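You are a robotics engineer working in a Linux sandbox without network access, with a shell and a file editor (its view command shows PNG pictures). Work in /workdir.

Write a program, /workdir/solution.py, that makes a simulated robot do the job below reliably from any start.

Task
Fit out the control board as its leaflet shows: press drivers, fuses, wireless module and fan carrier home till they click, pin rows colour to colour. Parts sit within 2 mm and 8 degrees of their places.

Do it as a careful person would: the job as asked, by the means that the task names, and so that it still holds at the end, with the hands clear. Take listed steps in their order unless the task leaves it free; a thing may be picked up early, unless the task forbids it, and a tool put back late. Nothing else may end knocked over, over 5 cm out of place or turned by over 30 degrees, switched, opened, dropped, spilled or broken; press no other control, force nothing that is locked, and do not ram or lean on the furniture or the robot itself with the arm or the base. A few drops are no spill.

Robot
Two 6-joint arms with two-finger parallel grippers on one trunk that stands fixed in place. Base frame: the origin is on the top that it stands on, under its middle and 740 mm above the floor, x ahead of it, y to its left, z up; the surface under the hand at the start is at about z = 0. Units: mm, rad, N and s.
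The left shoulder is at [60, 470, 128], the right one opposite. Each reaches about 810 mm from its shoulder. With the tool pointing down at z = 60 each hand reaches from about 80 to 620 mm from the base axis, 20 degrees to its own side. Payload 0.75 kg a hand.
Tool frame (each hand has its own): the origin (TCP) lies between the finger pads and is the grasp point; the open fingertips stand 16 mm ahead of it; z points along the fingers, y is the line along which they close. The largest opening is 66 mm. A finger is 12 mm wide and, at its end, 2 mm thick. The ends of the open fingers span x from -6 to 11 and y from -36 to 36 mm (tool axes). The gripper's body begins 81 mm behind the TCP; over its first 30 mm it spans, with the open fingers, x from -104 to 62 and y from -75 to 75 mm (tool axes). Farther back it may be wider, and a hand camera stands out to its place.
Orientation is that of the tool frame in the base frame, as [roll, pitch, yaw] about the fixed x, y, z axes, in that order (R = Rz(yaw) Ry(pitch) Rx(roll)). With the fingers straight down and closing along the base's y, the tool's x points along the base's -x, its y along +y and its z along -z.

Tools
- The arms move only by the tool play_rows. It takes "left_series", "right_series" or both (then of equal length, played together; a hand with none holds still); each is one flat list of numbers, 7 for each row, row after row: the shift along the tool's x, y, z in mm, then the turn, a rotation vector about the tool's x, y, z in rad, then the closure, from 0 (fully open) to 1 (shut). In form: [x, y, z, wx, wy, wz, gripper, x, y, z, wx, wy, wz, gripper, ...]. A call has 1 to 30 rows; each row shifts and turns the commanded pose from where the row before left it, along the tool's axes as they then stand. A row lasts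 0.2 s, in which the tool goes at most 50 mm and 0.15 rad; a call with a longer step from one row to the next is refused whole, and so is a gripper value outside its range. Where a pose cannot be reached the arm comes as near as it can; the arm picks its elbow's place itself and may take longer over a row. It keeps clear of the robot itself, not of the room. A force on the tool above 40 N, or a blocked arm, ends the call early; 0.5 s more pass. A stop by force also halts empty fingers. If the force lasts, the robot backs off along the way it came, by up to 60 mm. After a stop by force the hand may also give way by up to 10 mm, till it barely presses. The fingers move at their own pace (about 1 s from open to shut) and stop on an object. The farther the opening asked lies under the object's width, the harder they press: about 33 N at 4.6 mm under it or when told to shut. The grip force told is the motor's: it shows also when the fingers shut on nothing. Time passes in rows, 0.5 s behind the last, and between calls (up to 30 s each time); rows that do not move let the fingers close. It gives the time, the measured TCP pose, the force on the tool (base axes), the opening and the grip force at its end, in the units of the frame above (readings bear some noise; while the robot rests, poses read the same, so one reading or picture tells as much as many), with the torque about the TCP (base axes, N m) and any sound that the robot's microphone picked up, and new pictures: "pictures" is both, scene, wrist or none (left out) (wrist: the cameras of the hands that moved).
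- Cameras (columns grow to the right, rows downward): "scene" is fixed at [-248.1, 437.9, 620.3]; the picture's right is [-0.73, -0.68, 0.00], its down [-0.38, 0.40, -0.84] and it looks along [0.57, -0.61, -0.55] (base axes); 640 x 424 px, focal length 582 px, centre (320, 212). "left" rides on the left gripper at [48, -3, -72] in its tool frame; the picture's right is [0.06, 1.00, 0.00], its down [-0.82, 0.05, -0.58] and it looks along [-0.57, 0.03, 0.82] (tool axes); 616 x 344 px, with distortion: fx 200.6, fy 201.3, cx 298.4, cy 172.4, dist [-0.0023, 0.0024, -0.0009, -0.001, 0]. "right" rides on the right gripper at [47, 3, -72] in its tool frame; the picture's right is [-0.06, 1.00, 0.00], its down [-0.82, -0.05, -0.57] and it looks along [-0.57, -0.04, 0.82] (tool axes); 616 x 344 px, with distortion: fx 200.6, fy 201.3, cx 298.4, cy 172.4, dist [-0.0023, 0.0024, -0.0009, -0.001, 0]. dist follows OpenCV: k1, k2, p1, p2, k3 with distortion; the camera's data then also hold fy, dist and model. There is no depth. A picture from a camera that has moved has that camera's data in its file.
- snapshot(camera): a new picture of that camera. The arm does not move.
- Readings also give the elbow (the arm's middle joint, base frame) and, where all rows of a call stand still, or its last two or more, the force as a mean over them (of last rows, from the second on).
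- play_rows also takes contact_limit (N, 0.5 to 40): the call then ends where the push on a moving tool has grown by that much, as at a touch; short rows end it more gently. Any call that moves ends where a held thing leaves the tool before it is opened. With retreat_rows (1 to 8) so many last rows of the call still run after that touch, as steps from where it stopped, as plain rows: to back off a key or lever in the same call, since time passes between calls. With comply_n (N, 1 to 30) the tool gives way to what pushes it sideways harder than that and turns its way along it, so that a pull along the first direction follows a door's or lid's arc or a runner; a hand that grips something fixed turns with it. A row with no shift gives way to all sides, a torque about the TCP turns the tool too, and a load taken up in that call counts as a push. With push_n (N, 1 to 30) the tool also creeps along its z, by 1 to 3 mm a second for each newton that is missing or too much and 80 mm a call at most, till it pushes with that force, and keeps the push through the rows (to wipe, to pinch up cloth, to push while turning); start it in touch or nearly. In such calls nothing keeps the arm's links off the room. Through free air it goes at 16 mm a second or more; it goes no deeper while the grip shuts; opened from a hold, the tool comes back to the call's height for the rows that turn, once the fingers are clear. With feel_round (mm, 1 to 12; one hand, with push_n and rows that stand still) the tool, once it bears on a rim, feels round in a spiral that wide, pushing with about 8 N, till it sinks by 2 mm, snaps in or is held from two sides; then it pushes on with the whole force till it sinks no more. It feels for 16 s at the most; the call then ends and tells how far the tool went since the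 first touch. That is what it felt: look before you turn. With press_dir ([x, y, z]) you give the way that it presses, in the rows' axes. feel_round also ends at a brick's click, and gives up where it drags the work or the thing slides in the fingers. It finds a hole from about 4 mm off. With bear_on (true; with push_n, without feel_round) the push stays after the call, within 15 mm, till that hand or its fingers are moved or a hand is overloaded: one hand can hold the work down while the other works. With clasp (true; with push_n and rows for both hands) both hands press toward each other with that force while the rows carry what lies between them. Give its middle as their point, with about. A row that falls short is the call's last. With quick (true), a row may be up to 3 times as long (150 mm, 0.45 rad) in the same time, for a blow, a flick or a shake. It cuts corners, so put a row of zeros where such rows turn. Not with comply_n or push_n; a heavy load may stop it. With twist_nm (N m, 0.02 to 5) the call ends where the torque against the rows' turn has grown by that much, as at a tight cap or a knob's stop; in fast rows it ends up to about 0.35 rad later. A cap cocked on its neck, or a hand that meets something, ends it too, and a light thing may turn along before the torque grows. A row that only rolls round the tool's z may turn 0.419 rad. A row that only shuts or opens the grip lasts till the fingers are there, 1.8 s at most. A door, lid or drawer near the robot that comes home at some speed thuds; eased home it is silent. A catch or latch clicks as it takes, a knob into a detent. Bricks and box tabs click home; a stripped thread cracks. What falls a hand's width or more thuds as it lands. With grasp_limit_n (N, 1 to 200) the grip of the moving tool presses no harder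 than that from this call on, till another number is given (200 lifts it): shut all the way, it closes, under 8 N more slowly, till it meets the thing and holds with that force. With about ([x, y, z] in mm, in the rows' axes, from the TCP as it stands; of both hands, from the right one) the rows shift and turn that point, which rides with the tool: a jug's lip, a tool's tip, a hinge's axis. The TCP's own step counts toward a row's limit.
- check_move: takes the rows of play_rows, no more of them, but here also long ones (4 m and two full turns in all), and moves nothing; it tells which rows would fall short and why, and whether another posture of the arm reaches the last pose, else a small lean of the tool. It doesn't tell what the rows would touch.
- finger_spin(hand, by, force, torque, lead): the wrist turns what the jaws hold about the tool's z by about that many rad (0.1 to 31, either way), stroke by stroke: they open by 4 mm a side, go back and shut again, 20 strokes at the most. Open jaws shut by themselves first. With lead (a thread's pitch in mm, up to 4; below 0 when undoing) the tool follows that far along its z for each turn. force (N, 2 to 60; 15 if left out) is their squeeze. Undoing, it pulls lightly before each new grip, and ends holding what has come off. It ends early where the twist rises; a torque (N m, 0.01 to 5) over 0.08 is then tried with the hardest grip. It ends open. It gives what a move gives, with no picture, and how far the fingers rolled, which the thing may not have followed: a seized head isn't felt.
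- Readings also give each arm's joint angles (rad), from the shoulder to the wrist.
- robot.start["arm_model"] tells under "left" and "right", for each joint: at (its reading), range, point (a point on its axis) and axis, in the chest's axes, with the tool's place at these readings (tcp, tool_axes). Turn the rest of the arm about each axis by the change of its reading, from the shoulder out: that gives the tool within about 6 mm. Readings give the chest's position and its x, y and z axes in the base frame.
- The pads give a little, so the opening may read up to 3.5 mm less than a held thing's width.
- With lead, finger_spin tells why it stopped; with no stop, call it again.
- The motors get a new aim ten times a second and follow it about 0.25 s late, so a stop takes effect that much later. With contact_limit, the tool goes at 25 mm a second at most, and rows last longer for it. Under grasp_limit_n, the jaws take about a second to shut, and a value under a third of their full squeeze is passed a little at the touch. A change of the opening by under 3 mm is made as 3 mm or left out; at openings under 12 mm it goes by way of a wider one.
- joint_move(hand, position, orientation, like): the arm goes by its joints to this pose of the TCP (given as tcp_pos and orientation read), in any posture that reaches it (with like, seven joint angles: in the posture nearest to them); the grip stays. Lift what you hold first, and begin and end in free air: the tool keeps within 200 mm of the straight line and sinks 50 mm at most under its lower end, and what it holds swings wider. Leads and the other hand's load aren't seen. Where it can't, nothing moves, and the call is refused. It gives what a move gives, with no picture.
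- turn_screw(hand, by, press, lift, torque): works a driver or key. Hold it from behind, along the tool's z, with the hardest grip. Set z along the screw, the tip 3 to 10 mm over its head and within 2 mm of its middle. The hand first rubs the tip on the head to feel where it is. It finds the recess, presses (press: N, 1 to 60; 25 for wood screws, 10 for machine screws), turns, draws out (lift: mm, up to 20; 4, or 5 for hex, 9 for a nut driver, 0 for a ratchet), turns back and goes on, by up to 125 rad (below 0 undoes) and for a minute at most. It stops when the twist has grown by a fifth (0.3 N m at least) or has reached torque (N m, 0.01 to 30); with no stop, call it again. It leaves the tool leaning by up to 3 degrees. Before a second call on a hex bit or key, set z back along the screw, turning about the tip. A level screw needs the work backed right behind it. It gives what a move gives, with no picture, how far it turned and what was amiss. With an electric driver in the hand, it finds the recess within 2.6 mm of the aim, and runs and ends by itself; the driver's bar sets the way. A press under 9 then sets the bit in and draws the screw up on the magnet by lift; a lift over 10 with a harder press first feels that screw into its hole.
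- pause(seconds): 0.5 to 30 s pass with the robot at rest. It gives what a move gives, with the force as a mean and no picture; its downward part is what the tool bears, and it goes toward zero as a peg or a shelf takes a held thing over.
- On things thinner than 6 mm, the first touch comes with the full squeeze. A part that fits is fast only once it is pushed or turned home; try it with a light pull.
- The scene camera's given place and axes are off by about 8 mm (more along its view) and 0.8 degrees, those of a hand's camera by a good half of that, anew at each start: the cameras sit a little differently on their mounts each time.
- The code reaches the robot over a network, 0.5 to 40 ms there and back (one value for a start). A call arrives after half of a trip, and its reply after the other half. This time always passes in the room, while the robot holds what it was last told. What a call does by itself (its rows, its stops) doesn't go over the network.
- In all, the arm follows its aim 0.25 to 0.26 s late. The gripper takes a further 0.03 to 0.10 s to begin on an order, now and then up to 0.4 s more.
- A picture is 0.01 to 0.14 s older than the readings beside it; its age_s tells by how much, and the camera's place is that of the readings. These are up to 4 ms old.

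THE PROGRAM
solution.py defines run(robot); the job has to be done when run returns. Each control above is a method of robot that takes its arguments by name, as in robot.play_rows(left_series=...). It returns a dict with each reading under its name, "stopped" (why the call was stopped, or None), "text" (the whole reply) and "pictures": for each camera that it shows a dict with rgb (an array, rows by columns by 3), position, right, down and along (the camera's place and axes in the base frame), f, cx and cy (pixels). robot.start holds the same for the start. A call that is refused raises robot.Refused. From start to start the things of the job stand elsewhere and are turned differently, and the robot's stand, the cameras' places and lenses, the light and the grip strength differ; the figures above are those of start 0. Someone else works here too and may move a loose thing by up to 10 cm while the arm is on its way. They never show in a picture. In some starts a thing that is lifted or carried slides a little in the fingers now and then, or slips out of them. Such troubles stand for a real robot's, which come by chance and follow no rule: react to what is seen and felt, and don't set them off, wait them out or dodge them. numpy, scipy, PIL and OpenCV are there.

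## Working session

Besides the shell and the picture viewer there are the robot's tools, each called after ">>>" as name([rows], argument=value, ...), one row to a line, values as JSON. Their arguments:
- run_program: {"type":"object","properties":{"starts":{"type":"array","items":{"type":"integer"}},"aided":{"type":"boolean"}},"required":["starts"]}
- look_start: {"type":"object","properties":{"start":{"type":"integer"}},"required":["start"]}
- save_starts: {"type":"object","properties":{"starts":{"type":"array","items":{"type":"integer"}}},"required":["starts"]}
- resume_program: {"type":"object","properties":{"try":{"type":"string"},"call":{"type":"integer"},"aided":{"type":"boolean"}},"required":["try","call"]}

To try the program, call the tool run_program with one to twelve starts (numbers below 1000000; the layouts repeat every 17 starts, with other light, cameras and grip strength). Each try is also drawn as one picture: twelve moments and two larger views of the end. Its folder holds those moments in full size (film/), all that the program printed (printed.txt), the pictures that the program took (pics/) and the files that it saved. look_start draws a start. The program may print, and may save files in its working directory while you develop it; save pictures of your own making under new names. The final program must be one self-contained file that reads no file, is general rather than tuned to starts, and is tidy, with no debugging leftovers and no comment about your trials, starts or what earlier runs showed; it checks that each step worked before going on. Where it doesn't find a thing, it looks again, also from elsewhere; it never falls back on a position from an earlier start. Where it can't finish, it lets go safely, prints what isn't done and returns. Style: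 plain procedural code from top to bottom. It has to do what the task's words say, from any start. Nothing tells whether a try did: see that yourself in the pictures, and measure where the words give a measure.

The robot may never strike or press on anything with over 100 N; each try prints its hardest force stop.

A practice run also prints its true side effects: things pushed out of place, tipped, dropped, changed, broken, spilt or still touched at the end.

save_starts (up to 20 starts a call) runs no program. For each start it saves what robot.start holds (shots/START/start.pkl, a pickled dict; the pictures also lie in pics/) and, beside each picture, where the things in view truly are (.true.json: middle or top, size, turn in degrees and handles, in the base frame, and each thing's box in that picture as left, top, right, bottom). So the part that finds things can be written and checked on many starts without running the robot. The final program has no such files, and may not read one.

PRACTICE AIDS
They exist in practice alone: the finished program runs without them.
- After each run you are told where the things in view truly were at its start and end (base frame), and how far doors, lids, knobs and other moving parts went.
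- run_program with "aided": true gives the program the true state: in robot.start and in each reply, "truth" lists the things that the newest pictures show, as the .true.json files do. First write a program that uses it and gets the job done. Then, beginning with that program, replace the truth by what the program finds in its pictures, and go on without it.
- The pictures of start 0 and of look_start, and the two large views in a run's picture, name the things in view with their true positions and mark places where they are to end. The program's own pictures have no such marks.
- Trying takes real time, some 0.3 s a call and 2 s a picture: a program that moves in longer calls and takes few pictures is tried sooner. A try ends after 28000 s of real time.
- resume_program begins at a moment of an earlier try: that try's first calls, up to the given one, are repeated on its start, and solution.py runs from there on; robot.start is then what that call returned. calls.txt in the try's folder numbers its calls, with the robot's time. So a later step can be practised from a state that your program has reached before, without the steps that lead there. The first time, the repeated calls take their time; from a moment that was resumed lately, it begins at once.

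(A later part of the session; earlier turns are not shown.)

```bash
cd /workdir; ls; wc -l src/*.py; cat mk.sh; cat src/a_base.py
```

```text
__pycache__
crop.py
dev
lsheet.py
mk.sh
pics
runs
sheet.py
shots
sol.py
solution.py
src
start0
v
  319 src/a_base.py
   93 src/b_models.py
  218 src/c_see.py
  233 src/d_fit.py
  197 src/e_find.py
  128 src/f_plan.py
   73 src/g_survey.py
  152 src/h_work.py
 1413 total
cd /workdir; python - <<'P'
import glob
open('sol.py','w').write('\n\n'.join(open(f).read().rstrip('\n')+'\n' for f in sorted(glob.glob('src/[a-z]_*.py'))))
P
"""Fit out the control board: four motor drivers, two fuses, wireless module, fan carrier.

Both wrist cameras find the things by comparing box models with the pictures. The bolted board
and tray serve to calibrate the arms. A part that lies on its side is picked by the left hand
and passed to the right one, which takes it from its top and presses it home.
"""
import itertools

import cv2
import numpy as np
from scipy.optimize import least_squares
from scipy.spatial.transform import Rotation

cv2.setNumThreads(1)

SIDE = {'left': 1.0, 'right': -1.0}
OTHER = {'left': 'right', 'right': 'left'}
UP = np.array([0.0, 0.0, 1.0])

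link = {}       # the robot and the random numbers
arms = {}       # by hand: commanded pose, readings, calibration, what it holds
things = {}     # by name: kind and pose in the base frame


class Setback(Exception):
    """A step did not work; the part is looked for again."""


# ---------------------------------------------------------------- poses

def rot(vector):
    return cv2.Rodrigues(np.asarray(vector, float))[0]


def turn(axis, degrees):
    return rot(np.radians(degrees) * np.eye(3)['xyz'.index(axis)])


def rotvec(R):
    return Rotation.from_matrix(R).as_rotvec()


def pose(R=None, p=(0, 0, 0)):
    T = np.eye(4)
    if R is not None:
        T[:3, :3] = R
    T[:3, 3] = p
    return T


def shift(x, y, z):
    return pose(None, (x, y, z))


def inv(T):
    return pose(T[:3, :3].T, -T[:3, :3].T @ T[:3, 3])


def apply(T, points):
    return np.asarray(points, float) @ T[:3, :3].T + T[:3, 3]


def nudge(T, step):
    """T moved by a shift and a rotation vector along its own axes."""
    return T @ pose(rot(step[3:]), step[:3])


def between(A, B):
    """The step that nudges A onto B."""
    D = inv(A) @ B
    return np.r_[D[:3, 3], rotvec(D[:3, :3])]


def apart(A, B):
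    """Distance in mm and angle in degrees."""
    step = between(A, B)
    return np.linalg.norm(step[:3]), np.degrees(np.linalg.norm(step[3:]))


def carry_step(T):
    """Matrix that turns a step of a frame into the step of the frame fixed to it at T."""
    R = T[:3, :3].T
    return np.block([[R, -R @ np.cross(np.eye(3), T[:3, 3])], [np.zeros((3, 3)), R]])


def unit(vector):
    return np.asarray(vector, float) / np.linalg.norm(vector)


def heading(azimuth, elevation):
    a, e = np.radians([azimuth, elevation])
    return np.array([np.cos(a) * np.cos(e), np.sin(a) * np.cos(e), np.sin(e)])


def axes(z, y):
    """Rotation with this z and, as near as may be, this y."""
    x = unit(np.cross(y, z))
    return np.array([x, np.cross(unit(z), x), unit(z)]).T


# ---------------------------------------------------------------- arms

JOINT_LOW = np.array([-2.0, -1.0, 0.3, -2.6, 0.25, -2.9])
JOINT_HIGH = np.array([2.6, 1.15, 2.75, 2.6, 2.1, 2.9])
FRICTION = np.array([3.5, 14.0, 8.0, 3.5, 3.5, 3.5]) / 1000     # rad that a joint trails its aim
QUARTER = pose(turn('y', 90))


def forward(hand, q):
    s = -SIDE[hand]
    return (pose(rot([0, 0, s * q[0]]) @ rot([0, q[1], 0]), [60, -470 * s, 128])
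            @ pose(rot([0, q[2] - np.pi / 2, 0]) @ rot([s * q[3], 0, 0]), [59.55, 0, 300])
            @ pose(rot([0, q[4], 0]) @ rot([s * q[5], 0, 0]), [300, 0, 0])
            @ shift(199.8, 0, 0) @ QUARTER)


def backward(hand, T):
    """Joint angles, elbow up, that put the tool at T; beyond reach the arm is stretched out."""
    s = -SIDE[hand]
    wrist = T[:3, 3] - 199.8 * T[:3, 2] - [60, -470 * s, 128]
    swing, level = np.arctan2(wrist[1], wrist[0]), np.hypot(wrist[0], wrist[1])
    span, upper = np.linalg.norm(wrist), np.hypot(59.55, 300)
    rise = np.arctan2(wrist[2], level) + np.arccos(
        np.clip((upper ** 2 + span ** 2 - 300 ** 2) / (2 * upper * span), -1, 1))
    fall = np.arccos(np.clip((span ** 2 - upper ** 2 - 300 ** 2) / (2 * upper * 300), -1, 1)) - rise
    shoulder = np.pi / 2 - rise - np.arctan2(59.55, 300)
    R = (rot([0, 0, swing]) @ rot([0, fall, 0])).T @ T[:3, :3] @ QUARTER[:3, :3].T
    return np.array([s * swing, shoulder, fall - shoulder + np.pi / 2,
                     s * np.arctan2(R[1, 0], -R[2, 0]), np.arccos(np.clip(R[0, 0], -1, 1)),
                     s * np.arctan2(R[0, 1], R[0, 2])])


def tool_at(hand, q=None):
    """True pose of the tool at these readings, or at the latest ones."""
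    return forward(hand, (arms[hand]['q'] if q is None else q) + arms[hand]['offsets'])


def joints_for(hand, T):
    """The readings at which the tool truly is at T."""
    return backward(hand, T) - arms[hand]['offsets']


def joint_room(hand, T):
    """Distance in rad from the nearest joint limit; negative where T cannot be reached."""
    q = joints_for(hand, T)
    return min((q - JOINT_LOW).min(), (JOINT_HIGH - q).min())


def read_pose(reply, hand):
    return pose(Rotation.from_euler('xyz', reply[hand + '_orientation']).as_matrix(),
                reply[hand + '_tcp_pos'])


def note_readings(reply):
    for hand, arm in arms.items():
        arm['q'] = backward(hand, read_pose(reply, hand))
        arm['gap'] = reply[hand + '_finger_gap']
        arm['squeeze'] = reply[hand + '_gripper_force']
        arm['force'] = np.array(reply[hand + '_force'], float)


def play(hand, aims, pictures='none', **options):
    """Command one hand through these joint aims; returns the last reply."""
    arm = arms[hand]
    poses = [forward(hand, q) for q in aims]
    while True:
        batch, poses = poses[:30], poses[30:]
        rows = [np.r_[between(A, B), arm['grip']] for A, B in zip([arm['aim']] + batch, batch)]
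        reply = link['robot'].play_rows(**{hand + '_series': np.ravel(rows).tolist()},
                                        pictures='none' if poses else pictures, **options)
        note_readings(reply)
        distance, angle = apart(batch[-1], read_pose(reply, hand))
        lost = reply['stopped'] or 'push_n' in options or distance > 30 or angle > 8
        arm['aim'] = read_pose(reply, hand) if lost else batch[-1]
        if lost or not poses:
            return reply


def in_steps(hand, corners, pace):
    """Joint aims from the present one through these, in rows of at most pace mm."""
    aims, q = [], backward(hand, arms[hand]['aim'])
    for goal in corners:
        count = 1
        while True:
            qs = np.linspace(q, goal, count + 1)
            poses = [forward(hand, each) for each in qs]
            worst = (np.array([apart(A, B) for A, B in zip(poses, poses[1:])]) / [pace, 8.0]).max()
            if worst <= 1:
                break
            count = max(count + 1, int(count * worst))
        aims += list(qs[1:])
        q = goal
    return aims


def lead(way):
    """How far each aim must lie ahead for the joints to go this way against their friction."""
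    return FRICTION * np.clip(way / 0.002, -1, 1)


def swing(hand, stations, pace=42.0, **options):
    """Move by the joints through these readings; where they end corrects the notion of the aim."""
    arm, starts = arms[hand], [arms[hand]['q']] + stations
    aims = in_steps(hand, [b + lead(b - a) for a, b in zip(starts, stations)], pace)
    reply = play(hand, aims + aims[-1:], **options)
    if not reply['stopped']:
        moved = np.abs(starts[-1] - starts[-2]) > 2 * FRICTION
        arm['aim'] = forward(hand, backward(hand, arm['aim']) + 0.5 * moved * np.clip(arm['q'] - stations[-1], -0.04, 0.04))
    return reply


def glide(hand, T, pace=15.0, **options):
    """Move the tool to T on a straight line."""
    A = tool_at(hand)
    step = between(A, T)
    count = int(np.ceil(max(np.linalg.norm(step[:3]) / 30, np.linalg.norm(step[3:]) / 0.15, 1)))
    return swing(hand, [joints_for(hand, nudge(A, step * (i + 1) / count)) for i in range(count)], pace, **options)


def trim(hand, T, point, within, tries):
    """Bring a point of the tool to where it is at T, but for its depth, by the wrist: its joints stick least."""
    arm, goal = arms[hand], apply(T, point)
    for _ in range(tries):
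        here = tool_at(hand)
        miss = (goal - apply(here, point)) @ here[:3, :2]
        if np.linalg.norm(miss) < within:
            return
        rates = [(apply(tool_at(hand, arm['q'] + 1e-4 * each), point) - apply(here, point)) @ here[:3, :2] / 1e-4
                 for each in np.eye(6)[3:5]]
        way = np.r_[0, 0, 0, np.linalg.solve(np.array(rates).T, miss), 0]
        way[5] = -np.cos(arm['q'][4]) * way[3]
        aim = backward(hand, arm['aim'])
        slack = np.clip(FRICTION - (aim - arm['q']) * np.sign(way), 0, 1.5 * FRICTION)
        play(hand, [aim + 0.8 * way + 0.7 * slack * np.clip(way / 0.002, -1, 1)])
        print('      trim', miss.round(2), ((goal - apply(tool_at(hand), point)) @ here[:3, :2]).round(2))


def set_gap(hand, gap, rows=3, **options):
    arms[hand]['grip'] = float(np.clip(1 - gap / 66.0, 0, 1))
    return play(hand, [backward(hand, arms[hand]['aim'])] * rows, **options)


# ---------------------------------------------------------------- pictures

# Sections of a finger in the tool frame: z, the span in x, the span in y beyond half the gap.
FINGER = np.array([[16, -1.6, 8.5, 0.1, 1.5], [-24, -16.0, 16.4, 4.1, 19.7],
                   [-44, -23.2, 25.0, 6.1, 29.0], [-72, -33.3, 25.0, 8.9, 32.0]])


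def finger_corners(gap, sign, margin=0.0):
    """Corners of the sections of one finger, grown by margin."""
    return np.array([[[x, sign * (gap / 2 + y), z + margin]
                      for x in (x0 - margin, x1 + margin) for y in (y0 - margin, y1 + margin)]
                     for z, x0, x1, y0, y1 in FINGER])


def view_from(reply, hand):
    """A picture without distortion, with the readings that go with it."""
    picture = reply['pictures'][hand]
    K = np.array([[picture['f'], 0, picture['cx']], [0, picture.get('fy', picture['f']), picture['cy']],
                  [0, 0, 1.0]])
    maps = cv2.initUndistortRectifyMap(K, np.array(picture.get('dist', np.zeros(5)), float), None, K,
                                       picture['rgb'].shape[1::-1], cv2.CV_32FC1)
    rgb = cv2.remap(np.ascontiguousarray(picture['rgb']), *maps, cv2.INTER_CUBIC,
                    borderMode=cv2.BORDER_REPLICATE)
    return dict(hand=hand, rgb=rgb, K=K, q={h: arms[h]['q'] for h in arms},
                gap={h: arms[h]['gap'] for h in arms})


def snap(hand):
    return view_from(link['robot'].snapshot(camera=hand), hand)


def camera_of(view):
    hand = view['hand']
    return tool_at(hand, view['q'][hand]) @ arms[hand]['mount']


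def pixels(K, points):
    depth = np.maximum(points[..., 2:], 3.0)
    return points[..., :2] / depth * [K[0, 0], K[1, 1]] + K[:2, 2]


def fill_hull(mask, K, points):
    points = points[points[:, 2] > 3]
    if len(points):
        outline = cv2.convexHull(np.clip(pixels(K, points) * 8, -3e4, 3e4).astype(np.int32))
        cv2.fillConvexPoly(mask, outline, 0, shift=3)


def unhidden(view):
    """1 where the fingers of neither hand are in the way."""
    mask = np.ones(view['rgb'].shape[:2], np.uint8)
    to_camera = inv(camera_of(view))
    for hand in arms:
        T = to_camera @ tool_at(hand, view['q'][hand])
        for sign in (1, -1):
            corners = apply(T, finger_corners(view['gap'][hand], sign, 0.8 if hand == view['hand'] else 2.0))
            for near, far in zip(corners, corners[1:]):
                fill_hull(mask, view['K'], np.linspace(near, far, 8).reshape(-1, 3))
    return mask


def looking_at(hand, target, distance, azimuth, elevation, low=0.0):
    """Tool pose whose camera sees target from that side; low turns the view past it."""
    away = heading(azimuth, elevation)
    R = turn('z', azimuth + 180) @ turn('y', elevation - 55 - low) @ np.diag([-1.0, 1.0, -1.0])
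    return pose(R, np.asarray(target) + distance * away - R @ arms[hand]['mount'][:3, 3])


def begin(robot):
    link.update(robot=robot, random=np.random.default_rng(0))
    things.clear()
    for hand in SIDE:
        picture, tool = robot.start['pictures'][hand], read_pose(robot.start, hand)
        R = Rotation.from_matrix(np.array([picture['right'], picture['down'], picture['along']]).T)
        mount = inv(tool) @ pose(R.as_matrix(), picture['position'])
        arms[hand] = dict(aim=tool, grip=0.0, offsets=np.zeros(6), mount=mount, holds=None)
    note_readings(robot.start)
```

```bash
cd /workdir; cat src/b_models.py src/c_see.py
```

```text
# ---------------------------------------------------------------- what the things look like

(TABLE, ORANGE, GREEN, RED, BLACK, WHITE, YELLOW, PINK, BLUE, GOLD, NAVY, STEEL, BRASS, ANY) = range(14)

# Colour against that of the table, least and most brightness of a face, spread of the hue.
COLOURS = np.array([
    [1.00, 1.00, 1.00, 0.45, 1.20, 0.035], [1.58, 0.78, 0.36, 0.28, 1.40, 0.11],
    [0.38, 0.62, 0.44, 0.40, 2.00, 0.12], [1.45, 0.42, 0.41, 0.22, 1.60, 0.14],
    [0.43, 0.39, 0.38, 0.20, 1.45, 0.09], [1.85, 1.72, 1.58, 0.33, 1.40, 0.05],
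    [1.62, 1.25, 0.33, 0.35, 1.40, 0.10], [1.50, 0.95, 1.05, 0.25, 1.40, 0.08],
    [0.27, 0.56, 1.06, 0.30, 1.80, 0.13], [1.25, 0.86, 0.17, 0.30, 1.80, 0.12],
    [0.35, 0.41, 0.66, 0.35, 1.50, 0.10], [1.15, 1.09, 1.05, 0.45, 2.00, 0.05],
    [1.00, 0.84, 0.60, 0.30, 1.90, 0.12]])

# The leaflet's order: each part's kind and the place of its underside on the board.
SOCKET_TOP = 20.7
JOBS = {'driver X': ('blue', 17.6, 51, SOCKET_TOP), 'driver Y': ('blue', 17.6, 17, SOCKET_TOP),
        'driver Z': ('blue', 17.6, -17, SOCKET_TOP), 'driver E': ('gold', 17.6, -51, SOCKET_TOP),
        '10 A fuse': ('red', -27.3, 52.05, 20.55), '20 A fuse': ('yellow', -27.3, 16, 20.55),
        'wireless module': ('module', -26.3, -46.1, SOCKET_TOP), 'fan carrier': ('carrier', 17.55, 0, 16.5)}


def blocks(colour, xs, ys, length, width, z0, z1):
    """A group of equal boxes, one at each x and y."""
    return [[x - length / 2, y - width / 2, z0, x + length / 2, y + width / 2, z1, colour]
            for x in np.atleast_1d(xs) for y in np.atleast_1d(ys)]


def spaced(count, pitch):
    return (np.arange(count) - (count - 1) / 2) * pitch


def both(a):
    return np.array([-a, a])


def header(colour, x, ys, length, width, pins, rows):
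    """Sockets with a coloured and a black row of holes."""
    ys = np.atleast_1d(ys)
    return [blocks(colour, x, ys + width / 4, length, width / 2, 11.9, SOCKET_TOP),
            blocks(BLACK, x, ys - width / 4, length, width / 2, 11.9, SOCKET_TOP),
            blocks(BLACK, x + spaced(pins, 2.54), ys + rows / 2, 2.0, 2.0, SOCKET_TOP, SOCKET_TOP + 0.02)]


def board_shape():
    groups = [blocks(ORANGE, -0.8, 0, 111.4, 188.4, 0, 3.7), blocks(GREEN, 0, 0, 100.4, 144.2, 10.3, 11.9),
              blocks(BLACK, 0, 0, 97.4, 141.2, 3.7, 10.3), blocks(WHITE, 42.6, spaced(4, 34), 6.3, 13.3, 11.9, 19.1),
              blocks(BLACK, -24.5, -15, 13.8, 13.8, 11.9, 13.8)]
    groups += header(RED, 17.6, spaced(4, 34), 24.6, 19.4, 8, 12.7) + header(WHITE, -26.3, -46.1, 29.7, 24.5, 10, 17.8)
    for colour, y in ((RED, 52.05), (YELLOW, 16.0)):
        groups += [blocks(colour, -27.3, y, 10.1, 23.1, 11.9, 20.55),
                   blocks(BLACK, -27.3, y + both(4.6), 1.8, 5.95, 20.55, 20.57)]
    for y in both(1):
        groups += [blocks(ORANGE, 17.6, 83.9 * y, 48.2, 16, 3.7, 16.5), blocks(ORANGE, 0, 104.5 * y, 23.8, 23.8, 0, 3.7),
                   blocks(BLACK, 17.55 + both(14), 84 * y, 5.75, 5.75, 16.5, 16.52)]
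    return groups


def tray_shape():
    ys = spaced(4, 45)
    return ([blocks(BLACK, 0.1, 0, 93.6, 171.4, 0, 5)] + [blocks(PINK, 26, y, 34, 30, 5, 14) for y in ys]
            + [blocks(PINK, -26, y, 34, 30, 5, 14) for y in ys[1:]]
            + [blocks(BLACK, 26, np.add.outer(ys, both(6.35)).ravel(), 20.9, 2.6, 14, 14.02),
               blocks(BLACK, -26, ys[1] + both(8.9), 25.9, 2.6, 14, 14.02),
               blocks(BLACK, -26, np.add.outer(ys[2:], both(4.6)).ravel(), 2.4, 6.6, 14, 14.02)])


def driver_shape(sink, plate):
    return [blocks(RED, 0, 6.35, 20.3, 2.5, 0, 2.35), blocks(BLACK, 0, -6.35, 20.3, 2.5, 0, 2.35),
            blocks(plate, 0, 0, 20.3, 15.3, 2.35, 3.95), blocks(BLACK, 0, 0, 9, 9, 3.95, 5.05),
            blocks(sink, 0, 0, 14.9, 11.2, 5.05, 16.9), blocks(sink, 0, spaced(4, 2.25), 14.94, 1.4, 6.9, 16.92),
            blocks(BRASS, spaced(8, 2.54), both(6.35), 1.1, 1.1, -6, 0)]


def module_shape():
    return [blocks(WHITE, 0, 8.9, 25.4, 2.3, 0, 2.8), blocks(BLACK, 0, -8.9, 25.4, 2.3, 0, 2.8),
            blocks(NAVY, 0, 0, 25.4, 20.2, 2.8, 4.4), blocks(WHITE, 0, 8.9, 25.4, 2.35, 4.4, 4.95),
            blocks(BLACK, 0, -8.9, 25.4, 2.35, 4.4, 4.95), blocks(STEEL, -3.2, 0, 16, 13.6, 4.4, 8.35),
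            blocks(STEEL, 9.1, 0, 5.5, 14, 4.4, 4.45), blocks(BRASS, spaced(10, 2.54), both(8.9), 0.7, 0.7, -6, 0)]


def fuse_shape(colour):
    return [blocks(colour, 0, 0, 4.85, 19, 0, 12.15), blocks(STEEL, 0, both(4.6), 1.1, 5.4, -6.3, 0)]


def carrier_shape():
    return [blocks(WHITE, 0, 0, 43.8, 180, 28, 32), blocks(WHITE, 0, both(84.1), 43, 11.8, 0, 28),
            blocks(BLACK, 0, 0, 39.8, 39.8, 32, 41.6), blocks(WHITE, both(14), both(84), 4.6, 4.6, -6, 0)]


def leaflet_shape():
    """A sheet that leans back on its stand, as a flight of steps."""
    return [[[0.5 * z, -210, z, 190, 210, z + 12, ANY] for z in range(0, 264, 12)]]
# ---------------------------------------------------------------- models

CORNERS = np.array(list(itertools.product((0, 1), repeat=3)))
DIRECTIONS = np.array([heading(137.508 * i, np.degrees(np.arcsin((i + 0.5) / 40 - 1))) for i in range(80)])
models = {}


def corners_of(boxes):
    return boxes[:, None, :3] * (1 - CORNERS) + boxes[:, None, 3:6] * CORNERS


def surface_points(boxes, count):
    """Evenly spread points on the boxes: place, normal and colour."""
    sizes = boxes[:, 3:6] - boxes[:, :3]
    areas = sizes.prod(1)[:, None] / sizes
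    counts = np.diff(np.round(np.r_[0, np.cumsum(np.repeat(areas, 2))] * count / areas.sum() / 2))
    rows = []
    for (box, k, side), n in zip(itertools.product(boxes, range(3), (0, 1)), counts.astype(int)):
        i = np.arange(n) + 0.5
        part = np.roll(np.c_[np.full(n, side), i / max(n, 1), (i * 0.618034) % 1], k, axis=1)
        normal = np.eye(3)[k] * (2 * side - 1)
        rows.append(np.c_[box[:3] + part * (box[3:6] - box[:3]) + 0.005 * normal,
                          np.tile(np.r_[normal, box[6]], (n, 1))])
    return np.vstack(rows), 2 * areas.sum() / count


def box_model(groups):
    boxes = np.array([box for group in groups for box in group], float)
    group = np.repeat(np.arange(len(groups)), [len(g) for g in groups])
    low, high = boxes[:, :3].min(0), boxes[:, 3:6].max(0)
    return dict(boxes=boxes, group=np.r_[0, (3 * group[:, None] + [1, 2, 3]).ravel()],
                middle=(low + high) / 2, radius=np.linalg.norm(high - low) / 2)


def build_model(groups, count, **facts):
    """Boxes, and surface points with the directions from which each is seen."""
    model = dict(box_model(groups), **facts)
    boxes = model['boxes']
    corners = corners_of(boxes).reshape(-1, 3)
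    model['hull'] = corners[np.unique((corners @ DIRECTIONS.T).argmax(0))]
    points, area = surface_points(boxes, count)
    seen = []
    for d in DIRECTIONS + 1e-4:
        a, b = (boxes[:, :3] - points[:, None, :3]) / d, (boxes[:, 3:6] - points[:, None, :3]) / d
        enter, leave = np.minimum(a, b).max(2), np.maximum(a, b).min(2)
        seen.append(~((enter < leave) & (leave > 0)).any(1) | (points[:, 3:6] @ d < 0))
    keep = (np.array(seen) & (DIRECTIONS @ points[:, 3:6].T > 0)).any(0)
    model.update(points=points[keep, :3].astype(np.float32), normals=points[keep, 3:6].astype(np.float32),
                 colours=points[keep, 6].astype(int), seen=np.array(seen, np.float32)[:, keep] * area)
    return model


def build_models():
    """All kinds of things; rests are the ways in which a loose one may lie."""
    def tumbled(side, end):
        return [turn('x', a) for a in (0, side, -side, 180)] + [turn('y', a) for a in both(end)]

    flat = [turn('y', 90), turn('x', 90), turn('x', 180), np.eye(3)]
    models.update(board=build_model(board_shape(), 3000), tray=build_model(tray_shape(), 3000),
                  blue=build_model(driver_shape(BLUE, WHITE), 1100, rests=tumbled(101, 102), period=360),
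                  gold=build_model(driver_shape(GOLD, BLACK), 1100, rests=tumbled(101, 102), period=360),
                  module=build_model(module_shape(), 1100, rests=tumbled(88, 88), period=360),
                  red=build_model(fuse_shape(RED), 500, rests=flat, period=360),
                  yellow=build_model(fuse_shape(YELLOW), 500, rests=flat, period=360),
                  carrier=build_model(carrier_shape(), 1200, rests=[np.eye(3)], period=180),
                  leaflet=build_model(leaflet_shape(), 14000))


def window(view, model, T, pad):
    """The part of the picture that the model covers at T (camera frame)."""
    uv = pixels(view['K'], apply(T, corners_of(model['boxes']).reshape(-1, 3)))
    size = view['rgb'].shape[1::-1]
    return np.r_[np.clip(uv.min(0) - pad, 0, size), np.clip(uv.max(0) + pad + 1, 0, size)].astype(int)


def rays(view, win, fine):
    K = view['K']
    u, v = (win[k] - 0.5 + (np.arange((win[k + 2] - win[k]) * fine) + 0.5) / fine for k in (0, 1))
    x, y = np.meshgrid((u - K[0, 2]) / K[0, 0], (v - K[1, 2]) / K[1, 1])
    return np.dstack([x, y, np.ones_like(x)]).astype(np.float32)


def render(view, model, T, win, fine):
    """Face numbers (0 for none) and depths of the model at T (camera frame)."""
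    boxes = model['boxes']
    inverse = [1 / (c + np.float32(1e-9))
               for c in cv2.split(cv2.transform(rays(view, win, fine), T[:3, :3].T.astype(np.float32)))]
    corners = apply(T, corners_of(boxes))
    uv = (pixels(view['K'], corners) - win[:2] + 0.5) * fine
    low, high = np.maximum(uv.min(1) - 1, 0).astype(int), np.maximum(uv.max(1) + 2, 0).astype(int)
    sides = (boxes[:, :6] - np.tile(inv(T)[:3, 3], 2)).astype(np.float32)
    face, depth = np.zeros(inverse[0].shape, np.int32), np.full(inverse[0].shape, 1e4, np.float32)
    for i in np.nonzero(corners[..., 2].min(1) > 3)[0]:
        part = np.s_[low[i, 1]:high[i, 1], low[i, 0]:high[i, 0]]
        a, b = ([sides[i, k + j] * inverse[k][part] for k in range(3)] for j in (0, 3))
        enter = [np.minimum(a[k], b[k]) for k in range(3)]
        near = np.maximum(np.maximum(enter[0], enter[1]), enter[2])
        far = np.minimum(np.minimum(np.maximum(a[0], b[0]), np.maximum(a[1], b[1])), np.maximum(a[2], b[2]))
        hit = (near < far) & (near < depth[part])
        np.copyto(depth[part], near, where=hit)
        np.copyto(face[part], 3 * i + np.where(near == enter[2], 3, 1 + (near == enter[1])), where=hit,
                  casting='unsafe')
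    return face, depth


def blur(image, sigma):
    return cv2.GaussianBlur(image, (0, 0), sigma) if sigma > 0 else image


# ---------------------------------------------------------------- colours

def hue_and_light(rgb):
    logs = np.log(rgb + np.float32(0.06))
    return (np.stack([logs[..., 0] - logs[..., 2], logs[..., 1] - (logs[..., 0] + logs[..., 2]) / 2], -1),
            np.log(rgb.mean(-1) + np.float32(0.06)))


def table_colour(views):
    """The most common colour of the table top in these pictures."""
    samples = []
    for view in views:
        C = camera_of(view)
        d = rays(view, whole(view), 1)[::4, ::4] @ C[:3, :3].T
        P = C[:3, 3] + d * C[2, 3] / np.maximum(-d[..., 2:], 1e-3)
        samples.append(view['rgb'][::4, ::4][(unhidden(view)[::4, ::4] > 0) & (np.abs(P[..., 0] - 250) < 180)
                                             & (np.abs(P[..., 1]) < 400)])
    samples = np.vstack(samples).astype(np.float32)
    for _ in range(3):
        middle = np.median(samples, axis=0)
        samples = samples[np.linalg.norm(hue_and_light(samples / middle)[0], axis=1) < 0.1]
    return middle


def cut(image, win):
    return image[win[1]:win[3], win[0]:win[2]]


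def lighting(view):
    """How brightly the table is lit around each pixel."""
    if 'light' not in view:
        rgb = view['rgb'][2::4, 2::4] / arms[view['hand']]['table']
        hue, light = hue_and_light(rgb)
        table = (np.linalg.norm(hue, axis=2) < 0.05) & (np.abs(light + 0.05) < 0.55) & (unhidden(view)[2::4, 2::4] > 0)
        sums = np.dstack([table * rgb.mean(2), table]).astype(np.float32)
        sums = blur(sums, 5) + 0.1 * sums.mean((0, 1)) + 0.003
        view['light'] = sums[..., 0] / sums[..., 1]
    return cv2.resize(view['light'], view['rgb'].shape[1::-1])


def likeness(view, win):
    """How much each pixel looks like each of the colours, from 0 to 1."""
    rgb = blur(cut(view['rgb'], win).astype(np.float32), 0.5) / arms[view['hand']]['table']
    rgb /= cut(lighting(view), win)[..., None]
    hue, light = hue_and_light(rgb)
    u, v = cv2.split(hue)
    maps = []
    for row in COLOURS.astype(np.float32):
        own = hue_and_light(row[:3])[0]
        darkest, brightest = hue_and_light(row[3:5, None] * row[:3])[1]
        along = np.clip((u * own[0] + v * own[1]) / (own @ own), 0.6, 1.35) if own @ own > 0.16 else 1
        off = ((u - along * own[0]) ** 2 + (v - along * own[1]) ** 2) / row[5] ** 2
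        off = 1 + (off + ((light - np.clip(light, darkest, brightest)) / 0.12) ** 2) / 6
        maps.append(1 / (off * off * off))
    return np.array(maps, np.float32)


def whole(view):
    return np.r_[0, 0, view['rgb'].shape[1::-1]]


def halved(view):
    K = np.array([[0.5, 0, -0.25], [0, 0.5, -0.25], [0, 0, 1]]) @ view['K']
    return dict(view, rgb=cv2.resize(view['rgb'], None, fx=0.5, fy=0.5, interpolation=cv2.INTER_AREA), K=K)


def model_of(name):
    return models[things[name]['kind']]


def backdrop(view, win, known):
    """Colours of the known things, the table being all else."""
    colour, depth = np.full((win[3] - win[1], win[2] - win[0]), TABLE), np.float32(1e4)
    for name in known:
        face, near = render(view, model_of(name), inv(camera_of(view)) @ things[name]['pose'], win, 1)
        colour = np.where(near < depth, model_of(name)['boxes'][(face - 1) // 3, 6].astype(int), colour)
        depth = np.minimum(depth, near)
    return colour


def usualness(like, colour):
    """How well the colours that are expected, give or take two pixels, explain each pixel."""
    usual = (colour == ANY).astype(np.float32)
    for k in np.setdiff1d(colour, [ANY]):
        usual = np.maximum(usual, like[k] * cv2.dilate((colour == k).astype(np.uint8), np.ones((5, 5), np.uint8)))
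    return usual


def clue_from(view, win, known=()):
    """For each colour, how much better it explains each pixel than the known things do."""
    like = likeness(view, win)
    usual = usualness(like, backdrop(view, win, known))
    free = cut(unhidden(view), win).astype(np.float32)
    free[[0, -1]] = free[:, [0, -1]] = 0
    maps = (1 - usual) * (1.2 * like + 0.2 - 0.5 * like.max(0)) - 0.9 * usual * (1 - like)
    maps = np.vstack([[usual - 1], maps[1:], [1 - 4 * usual]]) * free
    K = view['K'] - np.c_[np.zeros((3, 2)), [win[0], win[1], 0]]
    return dict(K=K, to_camera=inv(camera_of(view)), free=free, maps=maps, soft=0, softened=maps)


def clues_around(views, point, radius, known):
    """Clues from those pictures that show this place."""
    clues, ball = [], dict(boxes=np.r_[[-radius] * 3, [radius] * 3][None])
    for view in views:
        middle = apply(inv(camera_of(view)), point)
        win = window(view, ball, shift(*middle), 0)
        if middle[2] > 30 and min(win[2:] - win[:2]) > 12:
            clues.append(clue_from(view, win, known))
    return clues
```

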